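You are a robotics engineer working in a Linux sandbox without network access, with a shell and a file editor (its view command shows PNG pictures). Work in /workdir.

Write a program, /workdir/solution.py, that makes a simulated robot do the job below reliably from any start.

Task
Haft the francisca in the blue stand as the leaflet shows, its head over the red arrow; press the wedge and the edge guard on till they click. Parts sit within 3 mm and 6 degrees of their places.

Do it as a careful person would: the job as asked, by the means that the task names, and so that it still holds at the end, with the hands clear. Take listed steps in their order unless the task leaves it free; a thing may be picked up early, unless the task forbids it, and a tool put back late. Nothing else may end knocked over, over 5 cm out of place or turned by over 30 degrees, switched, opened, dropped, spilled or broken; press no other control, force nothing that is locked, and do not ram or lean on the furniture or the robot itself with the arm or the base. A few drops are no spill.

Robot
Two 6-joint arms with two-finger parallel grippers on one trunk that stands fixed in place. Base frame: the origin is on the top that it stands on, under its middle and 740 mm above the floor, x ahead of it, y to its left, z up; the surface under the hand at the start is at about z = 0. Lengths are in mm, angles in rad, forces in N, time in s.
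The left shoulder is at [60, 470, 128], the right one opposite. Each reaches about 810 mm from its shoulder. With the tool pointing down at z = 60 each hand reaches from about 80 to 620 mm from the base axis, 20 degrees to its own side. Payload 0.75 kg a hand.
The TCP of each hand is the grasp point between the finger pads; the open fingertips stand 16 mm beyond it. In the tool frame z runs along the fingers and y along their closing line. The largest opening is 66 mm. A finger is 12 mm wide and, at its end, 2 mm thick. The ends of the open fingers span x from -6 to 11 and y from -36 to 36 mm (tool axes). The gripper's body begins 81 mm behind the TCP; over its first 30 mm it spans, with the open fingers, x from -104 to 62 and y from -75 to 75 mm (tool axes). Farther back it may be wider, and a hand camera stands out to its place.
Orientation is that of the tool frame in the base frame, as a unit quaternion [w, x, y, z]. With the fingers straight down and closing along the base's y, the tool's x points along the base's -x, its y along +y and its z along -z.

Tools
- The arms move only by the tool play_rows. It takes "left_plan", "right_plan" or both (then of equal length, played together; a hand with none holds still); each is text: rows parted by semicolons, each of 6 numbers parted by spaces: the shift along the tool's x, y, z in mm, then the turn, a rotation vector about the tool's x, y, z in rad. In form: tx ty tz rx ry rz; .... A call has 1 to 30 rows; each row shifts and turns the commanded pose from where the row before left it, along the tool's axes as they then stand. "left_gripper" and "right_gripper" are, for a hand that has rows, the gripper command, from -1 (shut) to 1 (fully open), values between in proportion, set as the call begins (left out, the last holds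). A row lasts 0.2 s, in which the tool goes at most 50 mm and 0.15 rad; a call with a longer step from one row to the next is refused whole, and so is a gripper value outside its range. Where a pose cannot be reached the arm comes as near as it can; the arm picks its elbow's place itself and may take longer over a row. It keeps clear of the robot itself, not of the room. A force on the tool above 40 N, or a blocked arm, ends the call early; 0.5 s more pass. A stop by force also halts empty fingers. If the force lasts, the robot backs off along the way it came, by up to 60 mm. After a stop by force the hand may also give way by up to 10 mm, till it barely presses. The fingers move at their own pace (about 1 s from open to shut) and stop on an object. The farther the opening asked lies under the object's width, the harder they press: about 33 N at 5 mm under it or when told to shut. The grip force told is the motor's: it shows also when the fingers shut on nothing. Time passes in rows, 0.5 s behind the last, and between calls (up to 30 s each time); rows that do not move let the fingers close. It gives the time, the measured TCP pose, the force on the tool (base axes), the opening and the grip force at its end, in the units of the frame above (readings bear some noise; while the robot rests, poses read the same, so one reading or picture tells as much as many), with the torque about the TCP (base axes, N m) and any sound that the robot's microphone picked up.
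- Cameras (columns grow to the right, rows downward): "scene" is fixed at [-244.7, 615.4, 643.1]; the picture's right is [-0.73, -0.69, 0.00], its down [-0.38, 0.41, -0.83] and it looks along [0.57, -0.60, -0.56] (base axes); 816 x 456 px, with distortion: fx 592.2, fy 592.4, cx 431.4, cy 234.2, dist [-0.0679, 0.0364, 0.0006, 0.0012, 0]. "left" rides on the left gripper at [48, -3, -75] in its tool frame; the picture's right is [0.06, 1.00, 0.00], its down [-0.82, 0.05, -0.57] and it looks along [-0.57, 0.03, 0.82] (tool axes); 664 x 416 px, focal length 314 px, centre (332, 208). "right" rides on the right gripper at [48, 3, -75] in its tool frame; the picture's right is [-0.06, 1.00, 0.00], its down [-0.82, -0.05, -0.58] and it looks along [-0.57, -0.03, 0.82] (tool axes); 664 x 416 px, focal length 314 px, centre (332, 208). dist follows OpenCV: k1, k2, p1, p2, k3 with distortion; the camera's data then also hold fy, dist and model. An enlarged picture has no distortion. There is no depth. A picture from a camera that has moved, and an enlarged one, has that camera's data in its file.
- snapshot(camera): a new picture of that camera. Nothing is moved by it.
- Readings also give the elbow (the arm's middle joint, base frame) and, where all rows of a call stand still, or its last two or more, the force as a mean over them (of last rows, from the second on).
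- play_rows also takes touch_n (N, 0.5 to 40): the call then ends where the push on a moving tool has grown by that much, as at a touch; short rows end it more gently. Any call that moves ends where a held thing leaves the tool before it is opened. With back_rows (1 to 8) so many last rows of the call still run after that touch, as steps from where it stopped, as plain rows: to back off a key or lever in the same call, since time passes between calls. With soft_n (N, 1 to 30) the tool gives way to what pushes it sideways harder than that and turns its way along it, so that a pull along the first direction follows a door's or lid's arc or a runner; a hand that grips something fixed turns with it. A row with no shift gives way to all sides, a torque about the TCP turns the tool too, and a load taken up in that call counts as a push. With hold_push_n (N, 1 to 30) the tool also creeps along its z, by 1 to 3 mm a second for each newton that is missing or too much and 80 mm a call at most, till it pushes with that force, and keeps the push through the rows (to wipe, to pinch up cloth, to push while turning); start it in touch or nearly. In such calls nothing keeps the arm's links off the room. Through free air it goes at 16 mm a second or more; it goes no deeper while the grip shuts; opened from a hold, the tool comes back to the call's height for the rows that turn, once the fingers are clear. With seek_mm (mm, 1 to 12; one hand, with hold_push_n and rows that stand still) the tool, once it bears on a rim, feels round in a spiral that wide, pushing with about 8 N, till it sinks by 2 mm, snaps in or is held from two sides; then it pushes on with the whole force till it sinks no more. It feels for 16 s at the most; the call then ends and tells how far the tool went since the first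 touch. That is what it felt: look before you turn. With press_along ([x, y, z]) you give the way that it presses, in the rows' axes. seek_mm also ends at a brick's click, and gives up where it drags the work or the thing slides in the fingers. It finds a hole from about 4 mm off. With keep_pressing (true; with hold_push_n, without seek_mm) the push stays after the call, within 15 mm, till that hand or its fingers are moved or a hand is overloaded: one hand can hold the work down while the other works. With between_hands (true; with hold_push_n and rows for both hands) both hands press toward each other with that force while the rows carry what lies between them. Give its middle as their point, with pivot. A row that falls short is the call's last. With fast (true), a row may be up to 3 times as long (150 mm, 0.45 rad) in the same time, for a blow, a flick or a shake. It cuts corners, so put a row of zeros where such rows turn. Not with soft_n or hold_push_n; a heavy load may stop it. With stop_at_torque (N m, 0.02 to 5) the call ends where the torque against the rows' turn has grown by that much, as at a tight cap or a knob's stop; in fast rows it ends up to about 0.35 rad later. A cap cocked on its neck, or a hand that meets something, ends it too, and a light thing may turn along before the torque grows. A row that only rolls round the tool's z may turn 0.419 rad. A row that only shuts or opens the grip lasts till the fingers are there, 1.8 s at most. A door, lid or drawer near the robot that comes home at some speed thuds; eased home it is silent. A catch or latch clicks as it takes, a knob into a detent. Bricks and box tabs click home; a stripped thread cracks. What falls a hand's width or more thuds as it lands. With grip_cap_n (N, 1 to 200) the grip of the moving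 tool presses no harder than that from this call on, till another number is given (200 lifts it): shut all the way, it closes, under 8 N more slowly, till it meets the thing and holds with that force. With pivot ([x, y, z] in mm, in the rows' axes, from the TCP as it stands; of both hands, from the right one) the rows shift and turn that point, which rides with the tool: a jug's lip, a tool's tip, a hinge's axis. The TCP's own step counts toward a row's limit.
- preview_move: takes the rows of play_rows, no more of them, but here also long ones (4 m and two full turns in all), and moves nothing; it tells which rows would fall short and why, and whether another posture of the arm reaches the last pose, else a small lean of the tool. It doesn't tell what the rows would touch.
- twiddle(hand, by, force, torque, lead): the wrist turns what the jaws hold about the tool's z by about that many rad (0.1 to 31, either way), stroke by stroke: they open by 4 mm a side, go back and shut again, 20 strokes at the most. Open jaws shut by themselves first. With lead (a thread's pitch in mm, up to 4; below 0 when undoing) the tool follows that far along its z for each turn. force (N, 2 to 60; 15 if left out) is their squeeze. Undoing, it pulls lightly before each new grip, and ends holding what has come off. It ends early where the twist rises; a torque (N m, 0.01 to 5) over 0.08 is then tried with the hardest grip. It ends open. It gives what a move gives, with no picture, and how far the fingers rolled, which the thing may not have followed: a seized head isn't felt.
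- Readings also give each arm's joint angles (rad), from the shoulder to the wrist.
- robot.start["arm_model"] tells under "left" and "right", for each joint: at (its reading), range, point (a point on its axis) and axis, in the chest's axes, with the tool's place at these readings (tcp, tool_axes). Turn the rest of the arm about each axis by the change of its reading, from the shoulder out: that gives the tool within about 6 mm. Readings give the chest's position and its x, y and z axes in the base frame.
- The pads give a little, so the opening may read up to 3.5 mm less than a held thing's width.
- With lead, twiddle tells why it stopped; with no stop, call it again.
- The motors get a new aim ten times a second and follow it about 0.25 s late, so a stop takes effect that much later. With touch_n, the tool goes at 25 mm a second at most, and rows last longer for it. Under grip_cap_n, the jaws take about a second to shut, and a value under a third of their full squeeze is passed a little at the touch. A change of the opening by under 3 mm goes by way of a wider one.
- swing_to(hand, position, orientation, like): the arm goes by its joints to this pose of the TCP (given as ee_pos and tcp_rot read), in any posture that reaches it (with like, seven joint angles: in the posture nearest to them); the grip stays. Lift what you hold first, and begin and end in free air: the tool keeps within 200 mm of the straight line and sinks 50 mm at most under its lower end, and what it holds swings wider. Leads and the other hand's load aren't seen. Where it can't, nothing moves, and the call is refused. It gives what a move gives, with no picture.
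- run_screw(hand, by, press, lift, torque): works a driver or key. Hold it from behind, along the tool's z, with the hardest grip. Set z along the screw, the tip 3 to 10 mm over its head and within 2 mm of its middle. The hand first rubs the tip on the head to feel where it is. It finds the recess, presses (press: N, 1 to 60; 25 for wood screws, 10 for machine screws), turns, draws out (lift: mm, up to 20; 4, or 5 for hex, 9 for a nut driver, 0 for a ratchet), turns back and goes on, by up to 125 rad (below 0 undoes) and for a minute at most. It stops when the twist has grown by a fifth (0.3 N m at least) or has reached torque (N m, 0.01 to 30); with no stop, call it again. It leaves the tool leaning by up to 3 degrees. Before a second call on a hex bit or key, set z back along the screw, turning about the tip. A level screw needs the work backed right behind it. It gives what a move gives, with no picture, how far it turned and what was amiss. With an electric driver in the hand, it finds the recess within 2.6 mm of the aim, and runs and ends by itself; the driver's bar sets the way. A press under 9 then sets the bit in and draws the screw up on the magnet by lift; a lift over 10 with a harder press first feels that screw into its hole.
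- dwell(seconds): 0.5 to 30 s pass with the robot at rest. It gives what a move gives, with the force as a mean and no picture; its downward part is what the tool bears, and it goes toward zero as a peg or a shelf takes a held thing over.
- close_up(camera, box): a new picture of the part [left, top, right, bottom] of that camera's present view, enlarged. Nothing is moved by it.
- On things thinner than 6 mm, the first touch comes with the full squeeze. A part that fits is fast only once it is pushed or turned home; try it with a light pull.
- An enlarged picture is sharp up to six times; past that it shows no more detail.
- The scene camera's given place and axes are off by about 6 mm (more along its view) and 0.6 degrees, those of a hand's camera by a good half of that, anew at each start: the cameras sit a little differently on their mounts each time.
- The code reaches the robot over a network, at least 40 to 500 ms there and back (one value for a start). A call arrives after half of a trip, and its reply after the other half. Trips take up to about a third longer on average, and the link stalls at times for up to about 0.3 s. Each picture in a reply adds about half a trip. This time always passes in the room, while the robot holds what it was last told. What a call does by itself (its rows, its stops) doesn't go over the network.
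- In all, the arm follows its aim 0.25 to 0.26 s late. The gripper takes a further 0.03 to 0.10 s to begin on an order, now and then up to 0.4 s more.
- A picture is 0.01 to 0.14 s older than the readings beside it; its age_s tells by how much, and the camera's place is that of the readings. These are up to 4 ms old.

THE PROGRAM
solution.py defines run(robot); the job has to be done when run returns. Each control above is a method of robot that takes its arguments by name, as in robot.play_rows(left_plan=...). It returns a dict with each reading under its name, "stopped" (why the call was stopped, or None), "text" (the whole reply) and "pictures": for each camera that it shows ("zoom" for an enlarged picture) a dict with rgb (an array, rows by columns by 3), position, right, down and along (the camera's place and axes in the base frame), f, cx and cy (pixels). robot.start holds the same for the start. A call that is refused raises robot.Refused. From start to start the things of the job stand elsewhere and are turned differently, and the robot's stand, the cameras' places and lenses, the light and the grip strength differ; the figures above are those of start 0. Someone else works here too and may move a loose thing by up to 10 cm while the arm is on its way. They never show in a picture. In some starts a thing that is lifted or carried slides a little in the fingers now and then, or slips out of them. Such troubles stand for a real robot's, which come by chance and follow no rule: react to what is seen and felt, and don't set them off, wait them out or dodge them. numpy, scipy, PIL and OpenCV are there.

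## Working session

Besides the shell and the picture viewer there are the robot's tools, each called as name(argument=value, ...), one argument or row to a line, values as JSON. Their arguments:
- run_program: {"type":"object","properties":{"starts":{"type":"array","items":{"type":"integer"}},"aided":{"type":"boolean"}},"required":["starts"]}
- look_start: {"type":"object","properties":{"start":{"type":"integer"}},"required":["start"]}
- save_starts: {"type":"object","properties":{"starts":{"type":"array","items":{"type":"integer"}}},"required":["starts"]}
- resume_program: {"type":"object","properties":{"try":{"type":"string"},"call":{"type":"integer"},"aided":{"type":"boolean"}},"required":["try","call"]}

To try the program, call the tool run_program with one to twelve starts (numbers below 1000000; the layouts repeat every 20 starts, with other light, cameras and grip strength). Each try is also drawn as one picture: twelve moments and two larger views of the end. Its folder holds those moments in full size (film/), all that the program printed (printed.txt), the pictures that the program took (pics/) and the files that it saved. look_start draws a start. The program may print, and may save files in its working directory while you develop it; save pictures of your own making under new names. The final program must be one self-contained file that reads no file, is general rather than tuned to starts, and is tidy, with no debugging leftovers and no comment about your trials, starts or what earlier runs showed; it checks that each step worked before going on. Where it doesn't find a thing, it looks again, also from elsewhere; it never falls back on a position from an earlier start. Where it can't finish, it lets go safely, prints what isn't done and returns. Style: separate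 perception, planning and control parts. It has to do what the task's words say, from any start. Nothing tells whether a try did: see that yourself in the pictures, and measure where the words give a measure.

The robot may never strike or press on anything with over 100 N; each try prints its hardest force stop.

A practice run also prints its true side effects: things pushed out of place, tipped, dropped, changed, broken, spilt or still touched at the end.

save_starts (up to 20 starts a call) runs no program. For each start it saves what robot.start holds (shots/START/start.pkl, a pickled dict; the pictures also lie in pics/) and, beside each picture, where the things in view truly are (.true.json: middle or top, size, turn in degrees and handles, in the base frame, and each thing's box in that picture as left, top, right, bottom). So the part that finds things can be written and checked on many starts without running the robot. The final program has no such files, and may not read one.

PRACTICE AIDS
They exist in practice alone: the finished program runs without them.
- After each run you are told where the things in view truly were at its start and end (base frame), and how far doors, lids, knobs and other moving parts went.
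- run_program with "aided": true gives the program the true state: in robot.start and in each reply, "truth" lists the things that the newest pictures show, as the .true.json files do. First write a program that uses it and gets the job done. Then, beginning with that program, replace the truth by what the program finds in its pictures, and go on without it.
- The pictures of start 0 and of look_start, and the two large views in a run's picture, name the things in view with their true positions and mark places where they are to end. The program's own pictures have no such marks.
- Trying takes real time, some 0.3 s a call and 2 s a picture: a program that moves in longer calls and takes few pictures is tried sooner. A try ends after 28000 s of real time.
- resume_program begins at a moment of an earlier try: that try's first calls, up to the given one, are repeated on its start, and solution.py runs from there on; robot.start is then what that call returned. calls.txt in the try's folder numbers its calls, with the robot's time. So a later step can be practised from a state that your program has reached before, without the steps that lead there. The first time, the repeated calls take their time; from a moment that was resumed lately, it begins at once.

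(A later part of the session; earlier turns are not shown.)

```bash
cd /workdir/dev; cat src/e_world.py src/f_eyes.py
```

```text
# ======================================================================================
# What is known of the robot and the room
# ======================================================================================

class Calibration:
    """How a hand truly stands for its joint readings: a Kalman filter on its offsets.

    The state holds six joint offsets, the offset of the arm's base, that of the tool,
    and an offset of the tool that holds only near the posture at which it was seen.
    """

    SPREAD = np.r_[np.array([1.0, 1.0, 1.0, 2.5, 2.0, 3.0]) * DEG,
                   [6.0] * 3, [0.4 * DEG] * 3, [0.4] * 3, [0.3 * DEG] * 3, [0.8] * 3, [0.25 * DEG] * 3]

    def __init__(self, side):
        self.side, self.mean, self.cov = side, np.zeros(24), np.diag(self.SPREAD ** 2)

    def frames(self):
        shoulder = pose(SHOULDER[self.side])
        return step(shoulder, self.mean[6:12]) @ inv(shoulder), step(pose(), self.mean[12:18] + self.mean[18:])

    def tool(self, q):
        base, tool = self.frames()
        return base @ forward(self.side, q + self.mean[:6]) @ tool

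    def joints(self, t):
        base, tool = self.frames()
        return inverse(self.side, inv(base) @ t @ inv(tool)) - self.mean[:6]

    def slopes(self, q):
        t = self.tool(q)
        base = np.eye(6)
        base[:3, 3:] = cross(np.eye(3), t[:3, 3] - SHOULDER[self.side]).T
        own = np.kron(np.eye(2), t[:3, :3].T)
        return np.hstack([own @ jacobian(self.side, q + self.mean[:6]), own @ base, np.eye(6), np.eye(6)])

    def node(self, node, q):
        """Sets a node to the tool's pose, with its uncertainty."""
        slopes = self.slopes(q)
        node.t = node.prior = self.tool(q)
        node.info = np.linalg.inv(slopes @ self.cov @ slopes.T)

    def learn(self, node, q, covariance):
        """Takes over what a fit has made of the tool's node."""
        gain = self.cov @ self.slopes(q).T @ node.info
        self.mean = self.mean + gain @ gap(node.prior, node.t)
        self.cov = self.cov - gain @ (np.linalg.inv(node.info) - covariance) @ gain.T
        self.node(node, q)

    def travel(self, way, spread=1.0):
        """Lets the local offset fade over a way of the joints (rad)."""
        keep = np.r_[np.ones(18), np.full(6, np.exp(-way / 0.6))]
        self.mean = self.mean * keep
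        self.cov = self.cov * np.outer(keep, keep) + np.diag((1 - keep ** 2) * (spread * self.SPREAD) ** 2)


class ArmState:
    """An arm as it stands now: joint readings, true tool pose, opening, and what it holds."""

    def __init__(self, side, reading, picture):
        self.side, self.calibration, self.held, self.q = side, Calibration(side), None, None
        self.node, self.fingers = Node(pose()), [Node(pose()), Node(pose())]
        self.links = [Node(pose()), Node(pose()), self.node]
        self.tips = [Body(mesh, self.node, finger) for mesh, finger in zip(FINGER_TIPS, self.fingers)]
        self.roots = [Body(mesh, self.node, finger) for mesh, finger in zip(FINGER_ROOTS, self.fingers)]
        self.bodies = [Body(mesh, link) for mesh, link in zip(LINK_MESHES, self.links)]
        self.update(reading)
        self.told_mount = inv(forward(side, self.q)) @ camera_pose(picture)
        self.mount = Node(self.told_mount, 3, 0.3)

    def update(self, reading):
        w, x, y, z = reading[self.side + "_tcp_rot"]
        self.width = float(reading[self.side + "_gripper_width"])
        self.force = np.array(reading[self.side + "_force"], float)
        self.move(pose(reading[self.side + "_ee_pos"], Rotation.from_quat([x, y, z, w]).as_matrix()))

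    def move(self, told):
        q = inverse(self.side, told)
        if self.q is not None:
            self.calibration.travel(np.abs(q - self.q).max(), 2.5 if self.held and self.held.kind == "head" else 1.0)
        self.q = q
        self.calibration.node(self.node, q)
        self.links[0].t, self.links[1].t, _ = arm_frames(self.side, self.posture)
        for finger, sign in zip(self.fingers, (1, -1)):
            finger.t = pose((0, sign * self.width / 2, 0))

    @property
    def t(self):
        return self.node.t

    @property
    def posture(self):
        """The joint angles at which a flawless arm would have its tool where this one's is."""
        return inverse(self.side, self.t)

    def solids(self):
        half = self.width / 2 + 24
        fingers = [Solid(-26, 32, -half, half, -81, -30), Solid(-12, 16, -half + 6, half - 6, -30, 16)]
        return [solid.moved(link.t) for link, solids in zip(self.links + [self.node], LINK_SOLIDS + (fingers,))
                for solid in solids]


class Part(Body):
    """One of the loose things. Its pose hangs from the room, a hand or the part that carries it."""

    def __init__(self, kind, name=None):
        self.kind, self.name, self.node = kind, name or kind, Node(pose())
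        super().__init__(MESHES[kind], self.node)
        self.paint, self.known, self.fitted = self.mesh.paint[0], False, False

    def put(self, t, parents=(), mm=1.0, deg=1.0):
        """Sets the part's pose in the room, from now on riding with the parents."""
        self.chain, self.known = [*parents, self.node], True
        self.node.t = inv(chain_pose(parents)) @ t
        self.node.expect(self.node.t, mm, deg)

    def solids(self, t=None):
        return [solid.moved(self.t if t is None else t) for solid in SOLIDS[self.kind]]


class World:
    def __init__(self, reading, pictures):
        self.arms = {side: ArmState(side, reading, pictures[side]) for side in HANDS}
        self.scene = Node(camera_pose(pictures["scene"]), 10, 0.8)
        self.stand, self.leaflet, self.unknown, self.sounds = Node(pose()), None, [], []
        self.fixtures = [Body(mesh, self.stand) for mesh in FIXTURES.values()]
        self.trunk = Body(TRUNK_MESH)
        self.haft, self.grip, self.collar, self.head, self.wedge, self.guard = (
            Part(kind) for kind in ("haft", "grip", "collar", "head", "wedge", "guard"))
        self.rings = [Part("ring"), Part("ring")]
        self.parts = [self.haft, *self.rings, self.grip, self.collar, self.head, self.wedge, self.guard]

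    def update(self, reading):
        for arm in self.arms.values():
            arm.update(reading)

    def known_parts(self, but=()):
        return [part for part in self.parts if part.known and part not in but]

    def explained(self, paint, but=()):
        """The known things that could be taken for a part of this paint, or hide it."""
        return self.known_parts(but) + [Body(ARROW, self.stand)] * int(paint == RED)

    def fixed_solids(self):
        leaflet = [solid.moved(self.leaflet.t) for solid in LEAFLET_SOLIDS] if self.leaflet else []
        return [TABLE, *WALLS, *TRUNK, *ARM_BASES, *leaflet, *(solid.moved(self.stand.t) for solid in FIXTURE_SOLIDS)]

    def solids(self, but=()):
        return self.fixed_solids() + self.unknown + [s for part in self.known_parts(but) for s in part.solids()]

    def blockers(self, camera):
        """What may stand in a camera's sight, other than the things of the job."""
        found = [self.trunk] + ([self.leaflet] if self.leaflet else [])
        for side, arm in self.arms.items():
            found += arm.tips + arm.roots + (arm.bodies[:2] if side == camera else arm.bodies)
        return found


def camera_pose(picture):
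    u, _, v = np.linalg.svd(np.c_[picture["right"], picture["down"], picture["along"]])
    return pose(picture["position"], u @ v)


# ======================================================================================
# Perception: taking pictures and measuring in them
# ======================================================================================

class Eyes:
    def __init__(self, robot, world):
        self.robot, self.world = robot, world

    def chain(self, camera):
        arm = self.world.arms.get(camera)
        return [arm.node, arm.mount] if arm else [self.world.scene]

    def view(self, camera, picture=None):
        picture = picture or self.robot.snapshot(camera=camera)["pictures"][camera]
        arm = self.world.arms.get(camera)
        if arm:
            arm.move(camera_pose(picture) @ inv(arm.told_mount))
        return View(picture, self.chain(camera), self.world.blockers(camera))

    def zoom(self, camera, points, border=15.0):
        """An enlarged view of these points with a border (mm) round them."""
        lens = self.robot.start["pictures"][camera]
        size = np.array(lens["rgb"].shape[1::-1])
        local = apply(inv(chain_pose(self.chain(camera))), points)
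        pixels = local[:, :2] / np.maximum(local[:, 2:], 10) * lens["f"] + [lens["cx"], lens["cy"]]
        span = np.ptp(pixels, axis=0) + 2 * border * lens["f"] / max(local[:, 2].mean(), 10)
        half = size / 2 * np.clip((span / size).max(), 1 / 5, 1)
        middle = np.clip((pixels.min(0) + pixels.max(0)) / 2, half, size - half)
        corners = [int(v) for v in (*(middle - half), *(middle + half))]
        return self.view(camera, self.robot.close_up(camera=camera, box=corners)["pictures"]["zoom"])

    def learn(self, fit):
        """Takes what a fit says of the hands into their calibration."""
        for arm in self.world.arms.values():
            if arm.node in fit.free:
                arm.calibration.learn(arm.node, arm.q, fit.covariance(arm.node))

    def find_mount(self, side, view):
        """Finds how a hand's camera sits from where its finger tips show."""
        arm = self.world.arms[side]
        shift, _, _ = best_shift(view, arm.tips, 30)
        arm.mount.t = step(arm.mount.t, np.r_[-shift / view.f * 80, 0, 0, 0, 0])
        Fit([view], arm.tips, [arm.mount], (4, 2, 1))

    def locate_hand(self, side, view):
        """Finds a hand's true pose from the fixtures in its camera's view."""
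        arm, fixtures = self.world.arms[side], self.world.fixtures
        doubt = np.sqrt(np.diag(np.linalg.inv(arm.node.info))[3:].max())
        for span in ([3 * doubt] if doubt > 0.6 * DEG else []) + [2 * DEG]:
            rolls = np.arange(-span, span, 1.5 * DEG) if span > 2 * DEG else [0.0]
            shift, roll, _ = best_shift(view, fixtures, view.f * span * 1.1, rolls, self.world.known_parts())
            turn = view.t[:3, :3] @ [shift[1] / view.f, -shift[0] / view.f, -roll]
            arm.node.t = turned(arm.node.t, turn, view.t[:3, 3])
        fit = Fit([view], fixtures, [arm.node], (10, 5, 2.5, 1.5), self.world.known_parts())
        good = fit.support() > 0.45 and fit.seen() > 100
        if good:
            self.learn(fit)
        arm.calibration.node(arm.node, arm.q)
        return good, fit
```

```bash
cd /workdir/dev; cat src/f_find.py src/g_plan.py
```

```text
# ======================================================================================
# Perception: finding the things
# ======================================================================================

def table_grid(spacing, z):
    return np.array([(x, y, z) for x in np.arange(-60, 661, spacing) for y in np.arange(-570, 571, spacing)], float)


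def spread(x0, x1, y0, y1, z, nx, ny):
    return np.array([(x, y, z) for x in np.linspace(x0, x1, nx) for y in np.linspace(y0, y1, ny)], float)


def frame(x0, x1, y0, y1, z, nx, ny):
    return np.vstack([spread(x0, x1, y0, y1, z, nx, 2), spread(x0, x1, y0, y1, z, 2, ny)])


STAND_MARKS = [(BLUE, 2, spread(-38, 38, -85, 30, 8, 3, 6)), (RED, 1, spread(0, 0, -88, -52, 8, 1, 4)),
               (WOOD, 1, frame(-62, 62, -127, 72, 0, 4, 6)),
               (WALNUT, 1, frame(-60, 70, 150, 330, 10, 4, 5)), (WOOD, 0.5, frame(-84, 94, 126, 354, 0, 4, 5)),
               (WALNUT, 1, frame(-80, 70, -395, -225, 10, 4, 5)), (WOOD, 0.5, frame(-104, 94, -419, -201, 0, 4, 5))]
LEAFLET_MARKS = [(PAPER, 1, apply(PANEL, frame(-198, 198, 14, 280, 0, 10, 7)[:, [0, 2, 1]])),
                 (PAPER, -1, apply(PANEL, frame(-226, 226, -16, 309, 0, 10, 7)[:, [0, 2, 1]]))]


FOOT_MARKS = [(WOOD, -1, np.vstack([oval(37, 37, z, 16) for z in (0, 33)])),
              (WOOD, 1, np.vstack([oval(48, 48, z, 16) for z in (0, 33)]))]


def best_place(views, marks, xs, ys, yaws):
    """The place on the table at which marks of given paints agree best with the views, and how well (to 1)."""
    places, layers, found = np.array(list(itertools.product(xs, ys, [0.0]))), [], []
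    for view in views:
        clear = ~covered(view, view.blockers, 6)
        layers += [(view, (np.float32(view.paints[paint]) * 2 - 1) * clear * weight, clear * abs(weight), points)
                   for paint, weight, points in marks]
    for yaw in yaws:
        score = sum(view.sample(layer, places[:, None] + points @ rot_z(yaw).T).mean(1) for view, layer, _, points in layers)
        found.append((score.max(), pose(places[score.argmax()], rot_z(yaw))))
    score, t = max(found, key=first)
    return score / (0.3 + sum(view.sample(clear, apply(t, points)).mean() for view, _, clear, points in layers)), t


def set_on_table(node, t, mm, deg):
    node.t = t
    node.expect(t, np.array([mm, mm, 0.1]), np.array([0.02, 0.02, deg]))


def without(view, body):
    other = copy.copy(view)
    other.blockers = [blocker for blocker in view.blockers if blocker.mesh is not body.mesh]
    return other


def find_stand(world, views):
    """Finds the stand with its boards in views of the scene camera, which is first set right by the trunk's foot."""
    bare, camera = [without(view, world.trunk) for view in views], world.scene
    camera.t = camera.prior
    score, foot = best_place(bare, FOOT_MARKS, range(-60, 61, 3), range(-60, 61, 3), [0.0])
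    if score > 0.3:
        eye = camera.t[:3, 3]
        camera.t = turned(camera.t, log_rot(turn_onto(foot[:3, 3] - eye, -eye)), eye)
    score, t = best_place(views, STAND_MARKS, range(120, 560, 9), range(-250, 260, 9), np.arange(-40, 41, 2.5) * DEG)
    set_on_table(world.stand, t, 20, 3)
    Fit(views, world.fixtures, [world.stand], (12, 6))
    fit = Fit(bare, [*world.fixtures, Body(TRUNK_FOOT)], [world.stand, camera], (8, 5, 3))
    return score > 0.3 and fit.support() > 0.35


def find_leaflet(world, views):
    yaws = np.arange(-150, -29, 5) * DEG
    score, t = best_place(views, LEAFLET_MARKS, range(250, 700, 12), range(-500, 510, 12), yaws)
    if score > 0.4:
        world.leaflet = Body(LEAFLET, Node(t))
        set_on_table(world.leaflet.chain[0], t, 20, 4)
        Fit(views, [world.leaflet], world.leaflet.chain, (20, 10, 5))
    return score > 0.4


LYING, ON_END = rot_x(np.pi / 2), rot_y(np.pi / 2)
RESTS = {"haft": [LYING, LYING @ rot_z(np.pi)], "ring": [np.eye(3), LYING], "grip": [np.eye(3), LYING],
         "collar": [np.eye(3), LYING], "head": [LYING, LYING.T], "wedge": [LYING, LYING.T],
         "guard": [np.eye(3), LYING, ON_END]}


def shift_grid(reach, spacing, heights):
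    steps = np.arange(-reach, reach + 0.1, spacing)
    return np.array(list(itertools.product(steps, steps, heights)), float)


def lay(mesh, patches, rot, middle, shifts):
    """The best of the shifted places for a mesh that is turned so and rests near the table, with its score."""
    t = pose(middle - rot @ mesh.middle, rot)
    lowest = apply(t, mesh.v)[:, 2].min()
    t[2, 3] += np.clip(lowest, 0, 24) - lowest
    score = sum(patch.sums(patch.evidence, mesh, t, shifts) for patch in patches)
    score -= 1e6 * (np.clip(lowest, 0, 24) + shifts[:, 2] < -2.5)
    return score.max(), shifted(t, shifts[score.argmax()])


def best_lie(kind, patches, point):
    """The pose in which a part's silhouettes fit the patches best: as it would rest, or tilted from there."""
    mesh, near = MESHES[kind], shift_grid(6, 1.5, (-4, -2, 0, 2, 4))
    wide = shift_grid(3 * int(8 + mesh.radius / 15), 3, (0, 4, 9, 15))
    yaws = np.arange(0, 360 if kind in PLACES else 180, 15) * DEG
    found = []
    for rest in RESTS[kind]:
        _, t = max((lay(mesh, patches, rot_z(yaw) @ rest, point * [1, 1, -9], wide) for yaw in yaws), key=first)
        best = lay(mesh, patches, t[:3, :3], apply(t, mesh.middle), near)
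        for axes, angles, share in (([Z], (8, 4), 1.0), ([X, Y, Z], (20, 10, 5), 0.95)):
            for angle in angles:
                for _ in range(4):
                    t = best[1]
                    tried = max((lay(mesh, patches, exp_rot(sign * axis * angle * DEG) @ t[:3, :3],
                                     apply(t, mesh.middle), near) for axis in axes for sign in (1, -1)), key=first)
                    if tried[0] <= best[0] + 1:
                        break
                    best = tried
            found.append((best[0] - (1 - share) * abs(best[0]), best[1]))
    return max(found, key=first)


class Finder:
    """Gathers views of the table and finds the missing parts in them by colour, outline and edges."""

    def __init__(self, world):
        self.world, self.wide, self.close, self.tried = world, [], [], []
        self.loose, self.blobs = functools.cache(self.unexplained), functools.cache(self.find_blobs)

    def missing(self):
        return [part for part in self.world.parts if not part.known]

    def unexplained(self, view, paint):
        """Where a view shows a paint that no known part accounts for."""
        return (view.paints[paint] > 0.5) & ~covered(view, self.world.explained(paint), 3.5)

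    def find_blobs(self, view):
        """Paint and place (at the height of a low part) of the unexplained blots, the largest first."""
        free, found = ~covered(view, [self.world.leaflet] if self.world.leaflet else [], 4), []
        for paint in sorted({part.paint for part in self.missing()}):
            mask = np.uint8(self.loose(view, paint) & free)
            count, labels = cv2.connectedComponents(cv2.morphologyEx(mask, cv2.MORPH_CLOSE, np.ones((4, 4))))
            areas, us, vs = (np.bincount(labels[rows, columns], weights, count) for weights in (None, columns, rows))
            for k in np.nonzero(areas > 12)[0]:
                point = view.on_level(np.array([us[k], vs[k]]) / areas[k], 18)
                area = areas[k] * (view.project(point)[1] / view.f) ** 2
                if 70 < area < 12000 and -110 < point[0] < 680 and abs(point[1]) < 600:
                    found.append((area, paint, point))
        return [(paint, point) for _, paint, point in sorted(found, key=first, reverse=True)]

    def votes(self, paint, points):
        """For each wide view and point: how much of the paint lies round it, or -1 where it is out of sight."""
        found = []
        for view in self.wide:
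            table = cv2.integral(np.uint8(self.loose(view, paint)))
            pixels, depth = view.project(points)
            half = 20 * view.f / np.maximum(depth, 50)[:, None]
            (u0, v0), (u1, v1) = (np.clip(pixels + s * half, 0, view.size).astype(int).T for s in (-1, 1))
            share = (table[v1, u1] + table[v0, u0] - table[v0, u1] - table[v1, u0]) / (4 * half[:, 0] ** 2)
            found.append(np.where(view.shows(points, self.world.known_parts()) & (depth < 1200), share, -1))
        return np.array(found)

    def sightings(self):
        """The blots that the views agree on: paint, point, and the views that show it."""
        found = []
        for view in self.wide[::-1]:
            for paint, point in self.blobs(view):
                if any(paint == other and np.linalg.norm(point - at) < 20 for other, at, _ in found):
                    continue
                points = view.on_level(view.project(point)[0], np.arange(6.0, 62, 5))
                votes = self.votes(paint, points)
                k = np.where(votes < 0, 0, np.sqrt(np.abs(votes)) - 0.2).sum(0).argmax()
                views = [other for other, vote in zip(self.wide, votes[:, k]) if vote > 0.05]
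                if len(views) > 0.55 * (votes[:, k] >= 0).sum():
                    found.append((paint, points[k], views))
        return found

    def sharpest(self, point, views):
        """Up to four views of a point, from unlike sides and enlarged where there are such."""
        def room(view):
            pixel, depth = view.project(point)
            return view.f / depth * view.inside(pixel, 22 * view.f / depth) + 0.01
        rest = [max([view] + [near for near in self.close if near.chain == view.chain], key=room) for view in views]
        chosen = []
        while rest and len(chosen) < 4:
            view = max(rest, key=lambda v: np.sqrt(room(v)) * min([1.0] + [parting(point, v, c) for c in chosen]))
            rest.remove(view)
            chosen.append(view)
        return chosen

    def identify(self, paint, point, views):
        """Tries the missing parts of a paint at a point, and notes the one that fits."""
        world, parts = self.world, {part.kind: part for part in self.missing() if part.paint == paint}
        kinds = [kind for kind, mesh in MESHES.items() if mesh.paint[0] == paint and (kind in parts or kind not in PLACES)]
        radius = max(MESHES[kind].radius for kind in kinds) * 1.2 + 45
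        patches = [Patch(view, point, radius, paint, world.explained(paint), world.known_parts()) for view in views]
        _, t, kind = max(((*best_lie(kind, patches, point), kind) for kind in kinds), key=first)
        fill, seen = np.array([patch.agreement(MESHES[kind], t) for patch in patches]).T
        if kind not in parts or np.sort(seen)[-2] < 0.5 or fill @ seen < 0.5 * seen.sum():
            return False
        parts[kind].put(t, mm=2, deg=5)
        refine(world, parts[kind], views, [view.chain[0] for view in views])
        for view in views:
            view.chain[0].t = view.chain[0].prior
        self.loose.cache_clear()
        self.blobs.cache_clear()
        return True

    def solve(self):
        """Places all missing parts that the views tell enough about. Returns the sightings that are left."""
        while self.missing():
            left = self.sightings()
            for paint, point, views in left:
                tried = any(count == len(views) and np.linalg.norm(point - at) < 15 for at, count in self.tried)
                if not tried and max(parting(point, a, b) for a in views for b in views) > 18 * DEG:
                    if self.identify(paint, point, self.sharpest(point, views)):
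                        break
                    self.tried.append((point, len(views)))
            else:
                return left
        return []


def parting(point, a, b):
    """The angle between two views of a point."""
    return angle_between(a.t[:3, 3] - point, b.t[:3, 3] - point)


def refine(world, part, views, cameras):
    """Fits a part to the edges in views. The guard is tried both ways up, as its outline is the same."""
    starts, prior, found = [node.t for node in cameras], part.node.t, []
    for flip in HALF_TURNS[:3:2] if part.kind == "guard" else HALF_TURNS[:1]:
        part.node.t = part.node.prior = prior @ flip
        for node, t in zip(cameras, starts):
            node.t = t
        fit = Fit(views, [part], [part.node, *cameras], (4, 2, 1), world.known_parts() + world.fixtures)
        found.append((fit.support(), fit, [node.t for node in fit.free]))
    _, fit, poses = max(found, key=first)
    for node, t in zip(fit.free, poses):
        node.t = t
    return fit


# ======================================================================================
# Planning
# ======================================================================================

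def finger_points():
    """Points on the finger at +y, as it stands when shut."""
    sections = [(16, -1, 8.8, 0, 1.3), (-34, -16, 19.3, 3.4, 21.7), (-49, -26, 32, 2.5, 26), (-81, -22, 25, 2.5, 26)]
    z, *limits = np.array(sections[::-1]).T
    points = []
    for at in (16, 12, 8, 3, -2, -8, -14, -21, -28, -35, -42, -49, -59, -70):
        x0, x1, y0, y1 = (np.interp(at, z, limit) for limit in limits)
        points += [(x, y, at) for x in np.linspace(x0, x1, 3 if at > -25 else 4) for y in (y0, y1)]
    return np.array(points)


FINGER_POINTS = finger_points()
LINK_POINTS = [np.vstack([solid.surface(spacing) for solid in solids])
               for solids, spacing in ((UPPER_ARM_SOLIDS[1:], 45), (FOREARM_SOLIDS, 40), (GRIPPER_SOLIDS, 19))]
PART_POINTS = {kind: np.vstack([solid.surface(10) for solid in solids]) for kind, solids in SOLIDS.items()}
FAR = 30.0


def distances(points, solids, far=FAR):
    """Each point's least distance from the solids, up to far."""
    flat = points.reshape(-1, 3)
    least = np.full(len(flat), far)
    columns, low, high = np.ascontiguousarray(flat.T), flat.min(0), flat.max(0)
    for solid in solids:
        reach = np.abs(solid.t[:3, :3]) @ solid.half + far
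        a, b = solid.t[:3, 3] - reach, solid.t[:3, 3] + reach
        if (a < high).all() and (b > low).all():
            near = np.nonzero((columns[2] < b[2]) & (columns[1] > a[1]) & (columns[1] < b[1])
                              & (columns[0] > a[0]) & (columns[0] < b[0]) & (columns[2] > a[2]))[0]
            least[near] = np.minimum(least[near], solid.distance(flat[near]))
    return least.reshape(points.shape[:-1])


def clearance(points, solids, far=FAR):
    return distances(points, solids, far).min(-1)


def hand_clearance(tools, opening, solids, fine=False):
    """The room left round a hand. In fine work a little room at the finger tips counts for more."""
    finger = FINGER_POINTS + np.multiply.outer(opening, Y / 2)[..., None, :]
    gain = np.interp(FINGER_POINTS[:, 2], [-30, 12], [1.2, 4]) if fine else 1.0
    room = np.minimum(*((distances(apply(tools, finger * [1, s, 1]), solids) * gain).min(-1) for s in (1, -1)))
    return np.minimum(room, clearance(apply(tools, LINK_POINTS[2]), solids, FAR + 3) - 3)


def arm_clearance(side, q, opening, solids, load=None, fine=False):
    """The room left round a whole arm, with the points of its load (tool axes), in these postures."""
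    upper, fore, tool = arm_frames(side, q)
    links = np.concatenate([apply(upper, LINK_POINTS[0]), apply(fore, LINK_POINTS[1])], -2)
    room = np.minimum(hand_clearance(tool, opening, solids, fine), clearance(links, solids, FAR + 5) - 5)
    front = LINK_POINTS[2][LINK_POINTS[2][:, 2] > -150]
    if load is not None:
        room = np.minimum(room, clearance(apply(tool, load), solids))
        front = np.vstack([front, load[::4]])
    own = np.minimum(clearance(apply(inv(fore) @ tool, front), FOREARM_SOLIDS[:2]) * 3,
                     clearance(apply(inv(upper) @ tool, front), UPPER_ARM_SOLIDS))
    return np.where(joint_room(q) < 0, -FAR, np.minimum(room, own))


def line(a, b, spacing=10.0):
    """Poses on the straight way from a to b, both included."""
    turn = log_rot(a[:3, :3].T @ b[:3, :3])
    count = int(max(np.linalg.norm(b[:3, 3] - a[:3, 3]), 200 * np.linalg.norm(turn)) / spacing) + 2
    return np.array([pose(a[:3, 3] + s * (b[:3, 3] - a[:3, 3]), a[:3, :3] @ exp_rot(s * turn))
                     for s in np.linspace(0, 1, count)])


def joint_line(a, b, spacing=0.05):
    return np.linspace(a, b, int(np.abs((b - a) * [1, 1, 0.8, 0.5, 0.5, 0.4]).max() / spacing) + 2)


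def smooth(q):
    """Whether the joints follow a row of near poses without a leap or a limit."""
    return joint_room(q).min() >= 0 and np.abs(np.diff(q, axis=0)).max(initial=0) < 0.22


class Router:
    """Finds a way of one arm, in its joints, that keeps clear of the solids."""

    def __init__(self, side, opening, solids, load=None):
        self.room = functools.partial(arm_clearance, side, opening=opening, solids=solids, load=load)
        self.side, self.random = side, np.random.default_rng(0)

    def free(self, a, b):
        """Whether a leg keeps the margin, which shrinks to the room that there is at the way's ends."""
        q = joint_line(a, b)
        need = np.min([room - 1 + 60 * np.abs(q - end).max(1) for end, room in self.ends], 0)
        return bool((self.room(q) >= np.minimum(need, self.margin)).all())

    def route(self, start, goal):
        start = np.clip(start, JOINT_LOW, JOINT_HIGH)
        self.ends = list(zip((start, goal), self.room(np.array([start, goal]))))
        for self.margin in (27.0, 16.0):
            corners = [start, goal] if self.free(start, goal) else self.search(start, goal)
            if corners:
                corners = self.shorten(corners)
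                return np.vstack([joint_line(a, b) for a, b in zip(corners, corners[1:])])
        return None

    def search(self, start, goal):
        """Grows a tree from either end, at first by lifting and backing the hand, till they meet."""
        trees = [[[start]], [[goal]]]
        hints = [(k, inverse(self.side, shifted(t, up * Z - back * t[:3, 2])))
                 for up, back in ((90, 0), (40, 70), (180, 40), (0, 120), (260, 0))
                 for k, t in enumerate(forward(self.side, np.array([start, goal])))]
        for n in range(400):
            k, q = hints[n] if n < len(hints) else (n % 2, None)
            branch = trees[k][0]
            if q is None:
                branch = trees[k][self.random.integers(len(trees[k]))]
                q = branch[-1] + self.random.normal(size=6) * [0.35, 0.3, 0.35, 0.7, 0.5, 0.7]
            q = np.clip(q, JOINT_LOW, JOINT_HIGH)
            if self.room(q[None])[0] < self.margin or not self.free(branch[-1], q):
                continue
            trees[k].append(branch + [q])
            for other in sorted(trees[1 - k], key=lambda path: np.abs(path[-1] - q).sum())[:3]:
                if self.free(q, other[-1]):
                    return (trees[k][-1] + other[::-1])[::1 - 2 * k]
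        return None

    def shorten(self, corners):
        kept, i = [corners[0]], 0
        while i < len(corners) - 1:
            i = next(j for j in range(len(corners) - 1, i, -1) if j == i + 1 or self.free(corners[i], corners[j]))
            kept.append(corners[i])
        return kept
```

```bash
cd /workdir/dev; cat src/h_grasp.py src/i_search.py src/k_control.py
```

```text
PAD = np.array([3.5, 0.0, 8.0])
BACK_OFF, LIFT, LEAST_ROOM = 50.0, 70.0, 6.0


def pinches(kind):
    """Where the pads may hold a part: point, closing direction, width, how deep in the jaws, cost."""
    if kind == "head":
        return ([((x, 0, 28), Y, 17.9 - 0.124 * x, deep, abs(x - 44) / 15 + (6 - deep) / 10)
                 for x in (44, 50, 56) for deep in (0, 3, 6)] + [((40, 0, 25), Z, 26, deep, 2.0) for deep in (-4, 0)])
    if kind == "wedge":
        return ([((0, 0, 37), Y, 6.3, 0, 0.0)]
                + [((0, y, 36), X, 20, -3, 1.0) for y in (-3, 3)])
    if kind == "guard":
        return ([((x, 0, z), Y, 14.8, 0, abs(x) / 15 + z / 10) for x in (-20, 0, 20) for z in (0, 5)]
                + [((x, y, 0), Z, 27.6, 0, 2.0 + abs(x) / 15) for x in (-20, 0, 20) for y in (-4, 4)])
    a, b = MESHES[kind].high[:2] if kind != "haft" else (15, 10.9)
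    spots = {"haft": [(z, 8, abs(z - 150) / 40) for z in (120, 150, 180)],
             "ring": [(s * z, 0, (z - 4.5) / 2) for z in (4.5, 6, 8) for s in (1, -1)],
             "collar": [(z, 2, abs(z) / 12) for z in (-9, -3, 3, 9)],
             "grip": [(z, 5, abs(z) / 30) for z in (-36, -18, 0, 18, 36)]}[kind]
    return [((0, 0, z), rot_z(turn)[:, 0], 2 * np.hypot(a * np.cos(turn), b * np.sin(turn)), deep,
             cost + 0.8 * np.sin(2 * turn) ** 2 + 0.2 * np.cos(turn) ** 2)
            for turn in np.arange(12) * 15 * DEG for z, deep, cost in spots]


@functools.cache
def grasps(kind):
    """Tool poses in a part's frame at which it can be held, with their widths and costs."""
    quarter = np.array([0, 12, 24, 34, 45, 57, 68, 80])
    angles = np.unique(np.r_[quarter, 180 - quarter, 180 + quarter, 360 - quarter, 90, 270] % 360) * DEG
    tools, widths, costs = [], [], []
    for point, closing, width, deep, cost in pinches(kind):
        for y in (closing, -closing):
            x = Z if abs(y[2]) < 0.9 else X
            tools.append(pose(point, np.c_[x, y, cross(x, y)] @ rot_y(angles)) @ pose(deep * Z - PAD))
            widths += [width] * len(angles)
            costs += [cost] * len(angles)
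    tools, widths, costs = np.vstack(tools), np.array(widths), np.array(costs)
    fits = hand_clearance(tools, widths + 7, SOLIDS[kind]) > 1.5
    return tools[fits], widths[fits], costs[fits]


def crowding(room):
    """The cost of working with this much room."""
    return np.where(room < LEAST_ROOM, np.inf, np.maximum(18 - room, 0) / 6)


def awkwardness(q):
    return np.where(joint_room(q) < 0, np.inf, np.maximum(0.25 - joint_room(q), 0) * 4)


class Placing:
    """The poses that a part passes on its way home, the first in free air, and the solids round them."""

    def __init__(self, way, solids):
        self.way, self.solids = np.array(way), solids


class Carry:
    """A hand, its grasp of a part and the way in which it sets the part down."""

    def __init__(self, side, grasp, width, opening, way, cost):
        self.side, self.grasp, self.width, self.opening, self.way, self.cost = side, grasp, width, opening, way, cost


def screen(side, tools, opening, solids):
    """The cost of each tool pose taken by itself."""
    q = inverse(side, tools)
    cost = awkwardness(q)
    able = np.isfinite(cost)
    if able.any():
        cost[able] += crowding(hand_clearance(tools[able], opening[able], solids, True))
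    return cost


def way_cost(side, corners, opening, solids):
    """The cost of the tool's straight ways from corner to corner."""
    q = inverse(side, np.vstack([line(a, b, 12) for a, b in zip(corners, corners[1:])]))
    if not smooth(q):
        return np.inf
    return awkwardness(q).max() + crowding(arm_clearance(side, q, opening, solids, fine=True).min())


def pick_corners(tool):
    return [tool @ pose(-BACK_OFF * Z), tool, shifted(tool, LIFT * Z)]


def place_corners(way, grasp):
    return [*(way @ grasp), way[-1] @ grasp @ pose(-BACK_OFF * Z)]


def plan_carry(kind, start, solids, placing, sides=HANDS):
    """The best hand and grasp that both pick a part up at start and place it, or None."""
    tools, widths, costs = grasps(kind)
    options = []
    for side, symmetry in itertools.product(sides, SYMMETRIES[kind]):
        way = placing.way @ symmetry
        cost = costs + sum(awkwardness(inverse(side, t @ tools)) for t in (start, way[0], way[-1]))
        cost[(start @ tools)[:, 2, 2] > -0.1] = np.inf
        k = np.nonzero(np.isfinite(cost))[0]
        for t, around in ((way[-1], placing.solids), (start, solids)):
            room = screen(side, t @ tools[k], widths[k] + 10, around)
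            cost[k] += room
            k = k[np.isfinite(room)]
        options += [(cost[i], side, i, way) for i in k]
    best = None
    for rough, side, i, way in sorted(options, key=lambda option: option[0])[:60]:
        if best and rough > best.cost + 0.5:
            break
        picks = [(way_cost(side, pick_corners(start @ tools[i]), widths[i] + more, solids) + extra, widths[i] + more)
                 for more, extra in ((22, 0.0), (11, 0.7))]
        cost = costs[i] + min(picks)[0] + way_cost(side, place_corners(way, tools[i]), widths[i] + 10, placing.solids)
        if cost < (best.cost if best else np.inf):
            best = Carry(side, tools[i], widths[i], min(picks)[1], way, cost)
    return best


def camera_tools(arm, target, ranges, pitches, headings):
    """Tool poses from which a hand's camera has the target a little above the finger tips' line."""
    rots = tool_rot(*np.array(list(itertools.product(headings, pitches))).T)
    sight = arm.mount.t[:3, :3] @ unit([0, -0.2, 1])
    return np.vstack([pose(target - rots @ (arm.mount.t[:3, 3] + r * sight), rots) for r in ranges])


def viewpoints(arm, target, solids, sights, across=None, ranges=(190, 240, 300), pitches=range(35, 101, 13)):
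    """Tool poses for looking at a target, best first: clear, with the sights in view, and across a line."""
    side = arm.side
    tools = camera_tools(arm, target, ranges, np.array(pitches) * DEG, np.arange(-180, 180, 15) * DEG)
    q = inverse(side, tools)
    tools, q = tools[joint_room(q) > 0.05], q[joint_room(q) > 0.05]
    if not len(q):
        return []
    room = arm_clearance(side, q, OPEN, solids)
    tools, q, room = tools[room > 18], q[room > 18], room[room > 18]
    if not len(q):
        return []
    eyes = (tools @ arm.mount.t)[:, :3, 3]
    rays = np.array(sights)[None] - eyes[:, None]
    along = eyes[:, None, None] + rays[:, :, None] * np.linspace(0.2, 0.85, 14)[:, None]
    cost = 4 * (clearance(along, solids) < 3).mean(1) + (FAR - room) / 12 + np.linalg.norm(target - eyes, axis=1) / 300
    cost += awkwardness(q) + 0.1 * np.abs(q - arm.posture).sum(1)
    if across is not None:
        cost += 3 * ((target - eyes) @ unit(across) / np.linalg.norm(target - eyes, axis=1)) ** 2
    return list(tools[np.argsort(cost)])


UNSEEN_THINGS = Solid(-100, 700, -600, 600, 0, 105)


def raised_tool(arm):
    """A pose above everything on the table, as straight above the tool as the joints allow."""
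    home = unit((SHOULDER[arm.side] - arm.t[:3, 3]) * [1, 1, 0])
    tools = shifted(arm.t, np.outer(np.arange(0, 200, 10), home) + (335 - arm.t[2, 3]) * Z)
    return tools[np.argmax(joint_room(inverse(arm.side, tools)) > 0)]


def park_tool(side):
    return pose((230, -SIDE[side] * 400, 330), tool_rot(SIDE[side] * 20 * DEG, 80 * DEG))


def calibration_tools(arm, stand):
    """For each of some unlike postures, tool poses from which the stand is in view."""
    sign = SIDE[arm.side]
    return [camera_tools(arm, stand[:3, 3] + [-20, -sign * aside, 0], (350, 300, 260), [pitch * DEG],
                         sign * np.array([heading, heading + 15, heading - 15]) * DEG)
            for heading, pitch, aside in ((60, 95, 0), (15, 75, 0), (100, 65, 0), (60, 105, 170))]


class Coverage:
    """How much each spot of the table still needs to be looked at."""

    def __init__(self, world, middle, radius):
        grid = np.array([(x, y, 20.0) for x in range(-60, 661, 30) for y in range(-570, 571, 30)])
        self.spots = grid[distances(grid, world.fixed_solids()) > 5]
        self.need = np.exp(-(np.linalg.norm(self.spots - middle, axis=1) / radius) ** 4)

    def worth(self, eyes):
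        """How good a look at each spot a camera at each of these places can have."""
        rays = eyes[:, None] - self.spots
        ranges = np.linalg.norm(rays, axis=2)
        return np.clip((750 - ranges) / 300, 0, 1) * np.clip(rays[..., 2] / ranges * 2.5 - 0.8, 0, 1)

    def mark(self, view, bodies):
        self.need *= 1 - 0.85 * self.worth(view.t[None, :3, 3])[0] * view.shows(self.spots, bodies, 15)

    def tools(self, arm, solids):
        """The tool poses from which a hand's camera sees most of what is needed, and how much that is."""
        places = np.array(list(itertools.product(range(40, 541, 70), range(-490, 491, 70), (220, 300))), float)
        out = places - SHOULDER[arm.side]
        tools = np.vstack([pose(places, tool_rot(np.arctan2(out[:, 1], out[:, 0]), pitch * DEG, roll * DEG))
                           for pitch in (70, 90, 110) for roll in (-60, 0, 60)])
        tools = tools[joint_room(inverse(arm.side, tools)) > 0.1]
        cameras = tools @ arm.mount.t
        local = apply(inv(cameras), self.spots)
        u, v = np.moveaxis(local[..., :2] / np.maximum(local[..., 2:], 1), -1, 0)
        free = (np.abs(v) < 0.58) & (np.abs(u) < np.where(v < -0.3, 0.95, 0.33 + 0.35 * v))
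        gain = (free * self.worth(cameras[:, :3, 3])) @ self.need
        best = np.argsort(-gain)[:80]
        best = best[arm_clearance(arm.side, inverse(arm.side, tools[best]), OPEN, solids) > 25][:6]
        return list(tools[best]), gain[best].max(initial=0)


# ======================================================================================
# Control
# ======================================================================================

class Trouble(Exception):
    """A step did not work."""


class Joints:
    """How far each soft joint's aim has to lie from the angle that is wanted of it."""

    SAG = np.array([0, 0.62, 0.6, 0.8, 0.36, 0]) * DEG / 300
    LOAD = np.array([0, 0.51, 0.5, 1.6, 1.3, 0]) * DEG / 300
    FRICTION = np.array([0.3, 0.12, 0.17, 0.12, 0.12, 0.31]) * DEG
    WEIGHT = {"head": 1.0, "haft": 0.25}

    def __init__(self, state):
        self.state, self.bias, self.drag, self.lead = state, np.zeros(6), np.zeros(6), np.zeros(6)

    def aim(self, q, lead):
        """The aim for angles q, with lead (-1 to 1) the way in which each joint is to overcome its friction."""
        side, held = self.state.side, self.state.held
        _, fore, tool = arm_frames(side, q)
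        slopes = jacobian(side, q)
        elbow, wrist = (slopes[2] + cross(slopes[3:].T, point - tool[:3, 3])[:, 2]
                        for point in (fore[:3, 3], tool[:3, 3] - HAND_LENGTH * tool[:3, 2]))
        lever = np.r_[0, 0.6 * wrist[1:3] + 0.4 * slopes[2, 1:3] + [0.35 * elbow[1], 0], slopes[2, 3:]]
        sag = self.SAG * lever + self.LOAD * slopes[2] * (self.WEIGHT.get(held.kind, 0) if held else 0)
        return q + sag + self.bias + lead * np.maximum(self.FRICTION + 0.5 * np.abs(sag) + self.drag, 0)

    def aims(self, path):
        keep = np.exp(-np.abs(path[-1] - self.state.q).max() / 0.5)
        self.bias, self.drag, at, aims = self.bias * keep, self.drag * keep, self.state.q, []
        for q in path:
            moves = (np.abs(q - at) > 0.08 * DEG) | ((q - at) * self.lead > 0)
            self.lead, at = np.where(moves, np.sign(q - at), 0), np.where(moves, q, at)
            aims.append(self.aim(at, self.lead))
        return aims

    def learn(self, wanted):
        short = np.abs(self.lead) * np.clip(wanted - self.state.q, -DEG, DEG)
        self.bias += 0.5 * short
        self.drag += 0.3 * short * self.lead


class Arm:
    """Drives one arm so that its tool truly gets where it is sent."""

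    def __init__(self, robot, world, side):
        self.robot, self.world, self.side, self.state = robot, world, side, world.arms[side]
        self.joints = Joints(self.state)
        self.aim, self.aim_known = self.joints.aim(self.state.q, 0), False

    def note(self, reply):
        self.world.update(reply)
        self.world.sounds += re.findall(r"[a-z]+", str(reply.get("heard") or ""))
        return reply

    def anchor(self):
        """Tells the robot the commanded pose outright, which a stop leaves known only roughly."""
        if not self.aim_known:
            t, q = forward(self.side, self.aim), self.aim
            x, y, z, w = Rotation.from_matrix(t[:3, :3]).as_quat()
            with contextlib.suppress(self.robot.Refused):
                self.note(self.robot.swing_to(hand=self.side, position=t[:3, 3].tolist(), orientation=[w, x, y, z],
                                              like=[*q[:2].tolist(), 0.0, *q[2:].tolist()]))
                self.aim_known = True

    def play(self, aims, speed=40.0, **options):
        """Sends joint aims as rows of at most this length. Returns why the arm stopped, or None."""
        dense = np.vstack([joint_line(a, b, 0.01)[1:] for a, b in zip([self.aim, *aims], aims)])
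        tools = forward(self.side, np.vstack([self.aim, dense]))
        shifts = np.linalg.norm(np.diff(tools[:, :3, 3], axis=0), axis=1)
        turns = Rotation.from_matrix(np.swapaxes(tools[:-1, :3, :3], 1, 2) @ tools[1:, :3, :3]).magnitude()
        way = np.cumsum(np.maximum(shifts / speed, turns / min(0.11, speed / 250)))
        marks = np.unique(np.r_[np.searchsorted(way, np.arange(1, way[-1])), len(way) - 1])
        marks = np.r_[marks, marks[-1], marks[-1]]
        for k in range(0, len(marks), 30):
            q = np.vstack([self.aim, dense[marks[k:k + 30]]])
            t = forward(self.side, q)
            rows = ";".join(" ".join("%.5f" % v for v in gap(a, b)) for a, b in zip(t, t[1:]))
            reply = self.note(self.robot.play_rows(**{self.side + "_plan": rows}, **options))
            self.aim = q[-1]
            if reply["stopped"] or "out of reach" in reply["text"]:
                self.aim, self.aim_known = self.joints.aim(self.state.q, 0), False
                return reply["stopped"] or "the pose is out of reach"
        return None

    def follow(self, tools, free=True, **options):
        """Takes the tool through true poses. In free air the joints' ways are learnt from where it ends."""
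        path = self.state.calibration.joints(np.asarray(tools))
        stopped = self.play(self.joints.aims(path), **options)
        if free and not stopped:
            self.joints.learn(path[-1])
        return stopped

    def slide(self, t, **options):
        """Moves the tool straight to t."""
        return self.follow(line(self.state.t, t)[1:], **options)

    def go(self, t, speed=15.0):
        """Moves the tool straight to t through what should be free air."""
        stopped = self.slide(t, speed=speed)
        if stopped:
            raise Trouble("the %s arm was stopped: %s" % (self.side, stopped))

    def settle(self, t, mm=1.0, tries=3):
        """Corrects the tool's pose till it is this near to t."""
        for _ in range(tries):
            shift, turn = distance(self.state.t, t)
            if shift > mm or turn > mm * DEG:
                self.go(t, 8.0)

    def relax(self):
        """Leaves the arm where it is, pressing on nothing."""
        self.joints.lead = np.zeros(6)
        self.play([self.joints.aim(self.state.q, 0)], speed=8.0)

    def grip(self, opening):
        command = float(np.clip(2 * opening / OPEN - 1, -1, 1))
        self.note(self.robot.play_rows(**{self.side + "_plan": "0 0 0 0 0 0", self.side + "_gripper": command}))

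    def wait(self, seconds):
        self.note(self.robot.dwell(seconds=seconds))

    def obstacles(self):
        return self.world.solids(but=[self.state.held]) + self.world.arms[OTHER[self.side]].solids()

    def route(self, t):
        state, held = self.state, self.state.held
        load = apply(held.node.t, PART_POINTS[held.kind]) if held else None
        return Router(self.side, state.width, self.obstacles(), load).route(state.posture, inverse(self.side, t))

    def travel(self, *goals):
        """Takes the tool to the first of the goals to which there is a clear way."""
        q = next((q for q in map(self.route, goals) if q is not None), None)
        if q is None:
            raise Trouble("the %s arm finds no clear way" % self.side)
        self.anchor()
        stopped = self.follow(forward(self.side, q[1:]), speed=22.0 if self.state.held else 36.0)
        if stopped:
            raise Trouble("the %s arm was stopped: %s" % (self.side, stopped))
```

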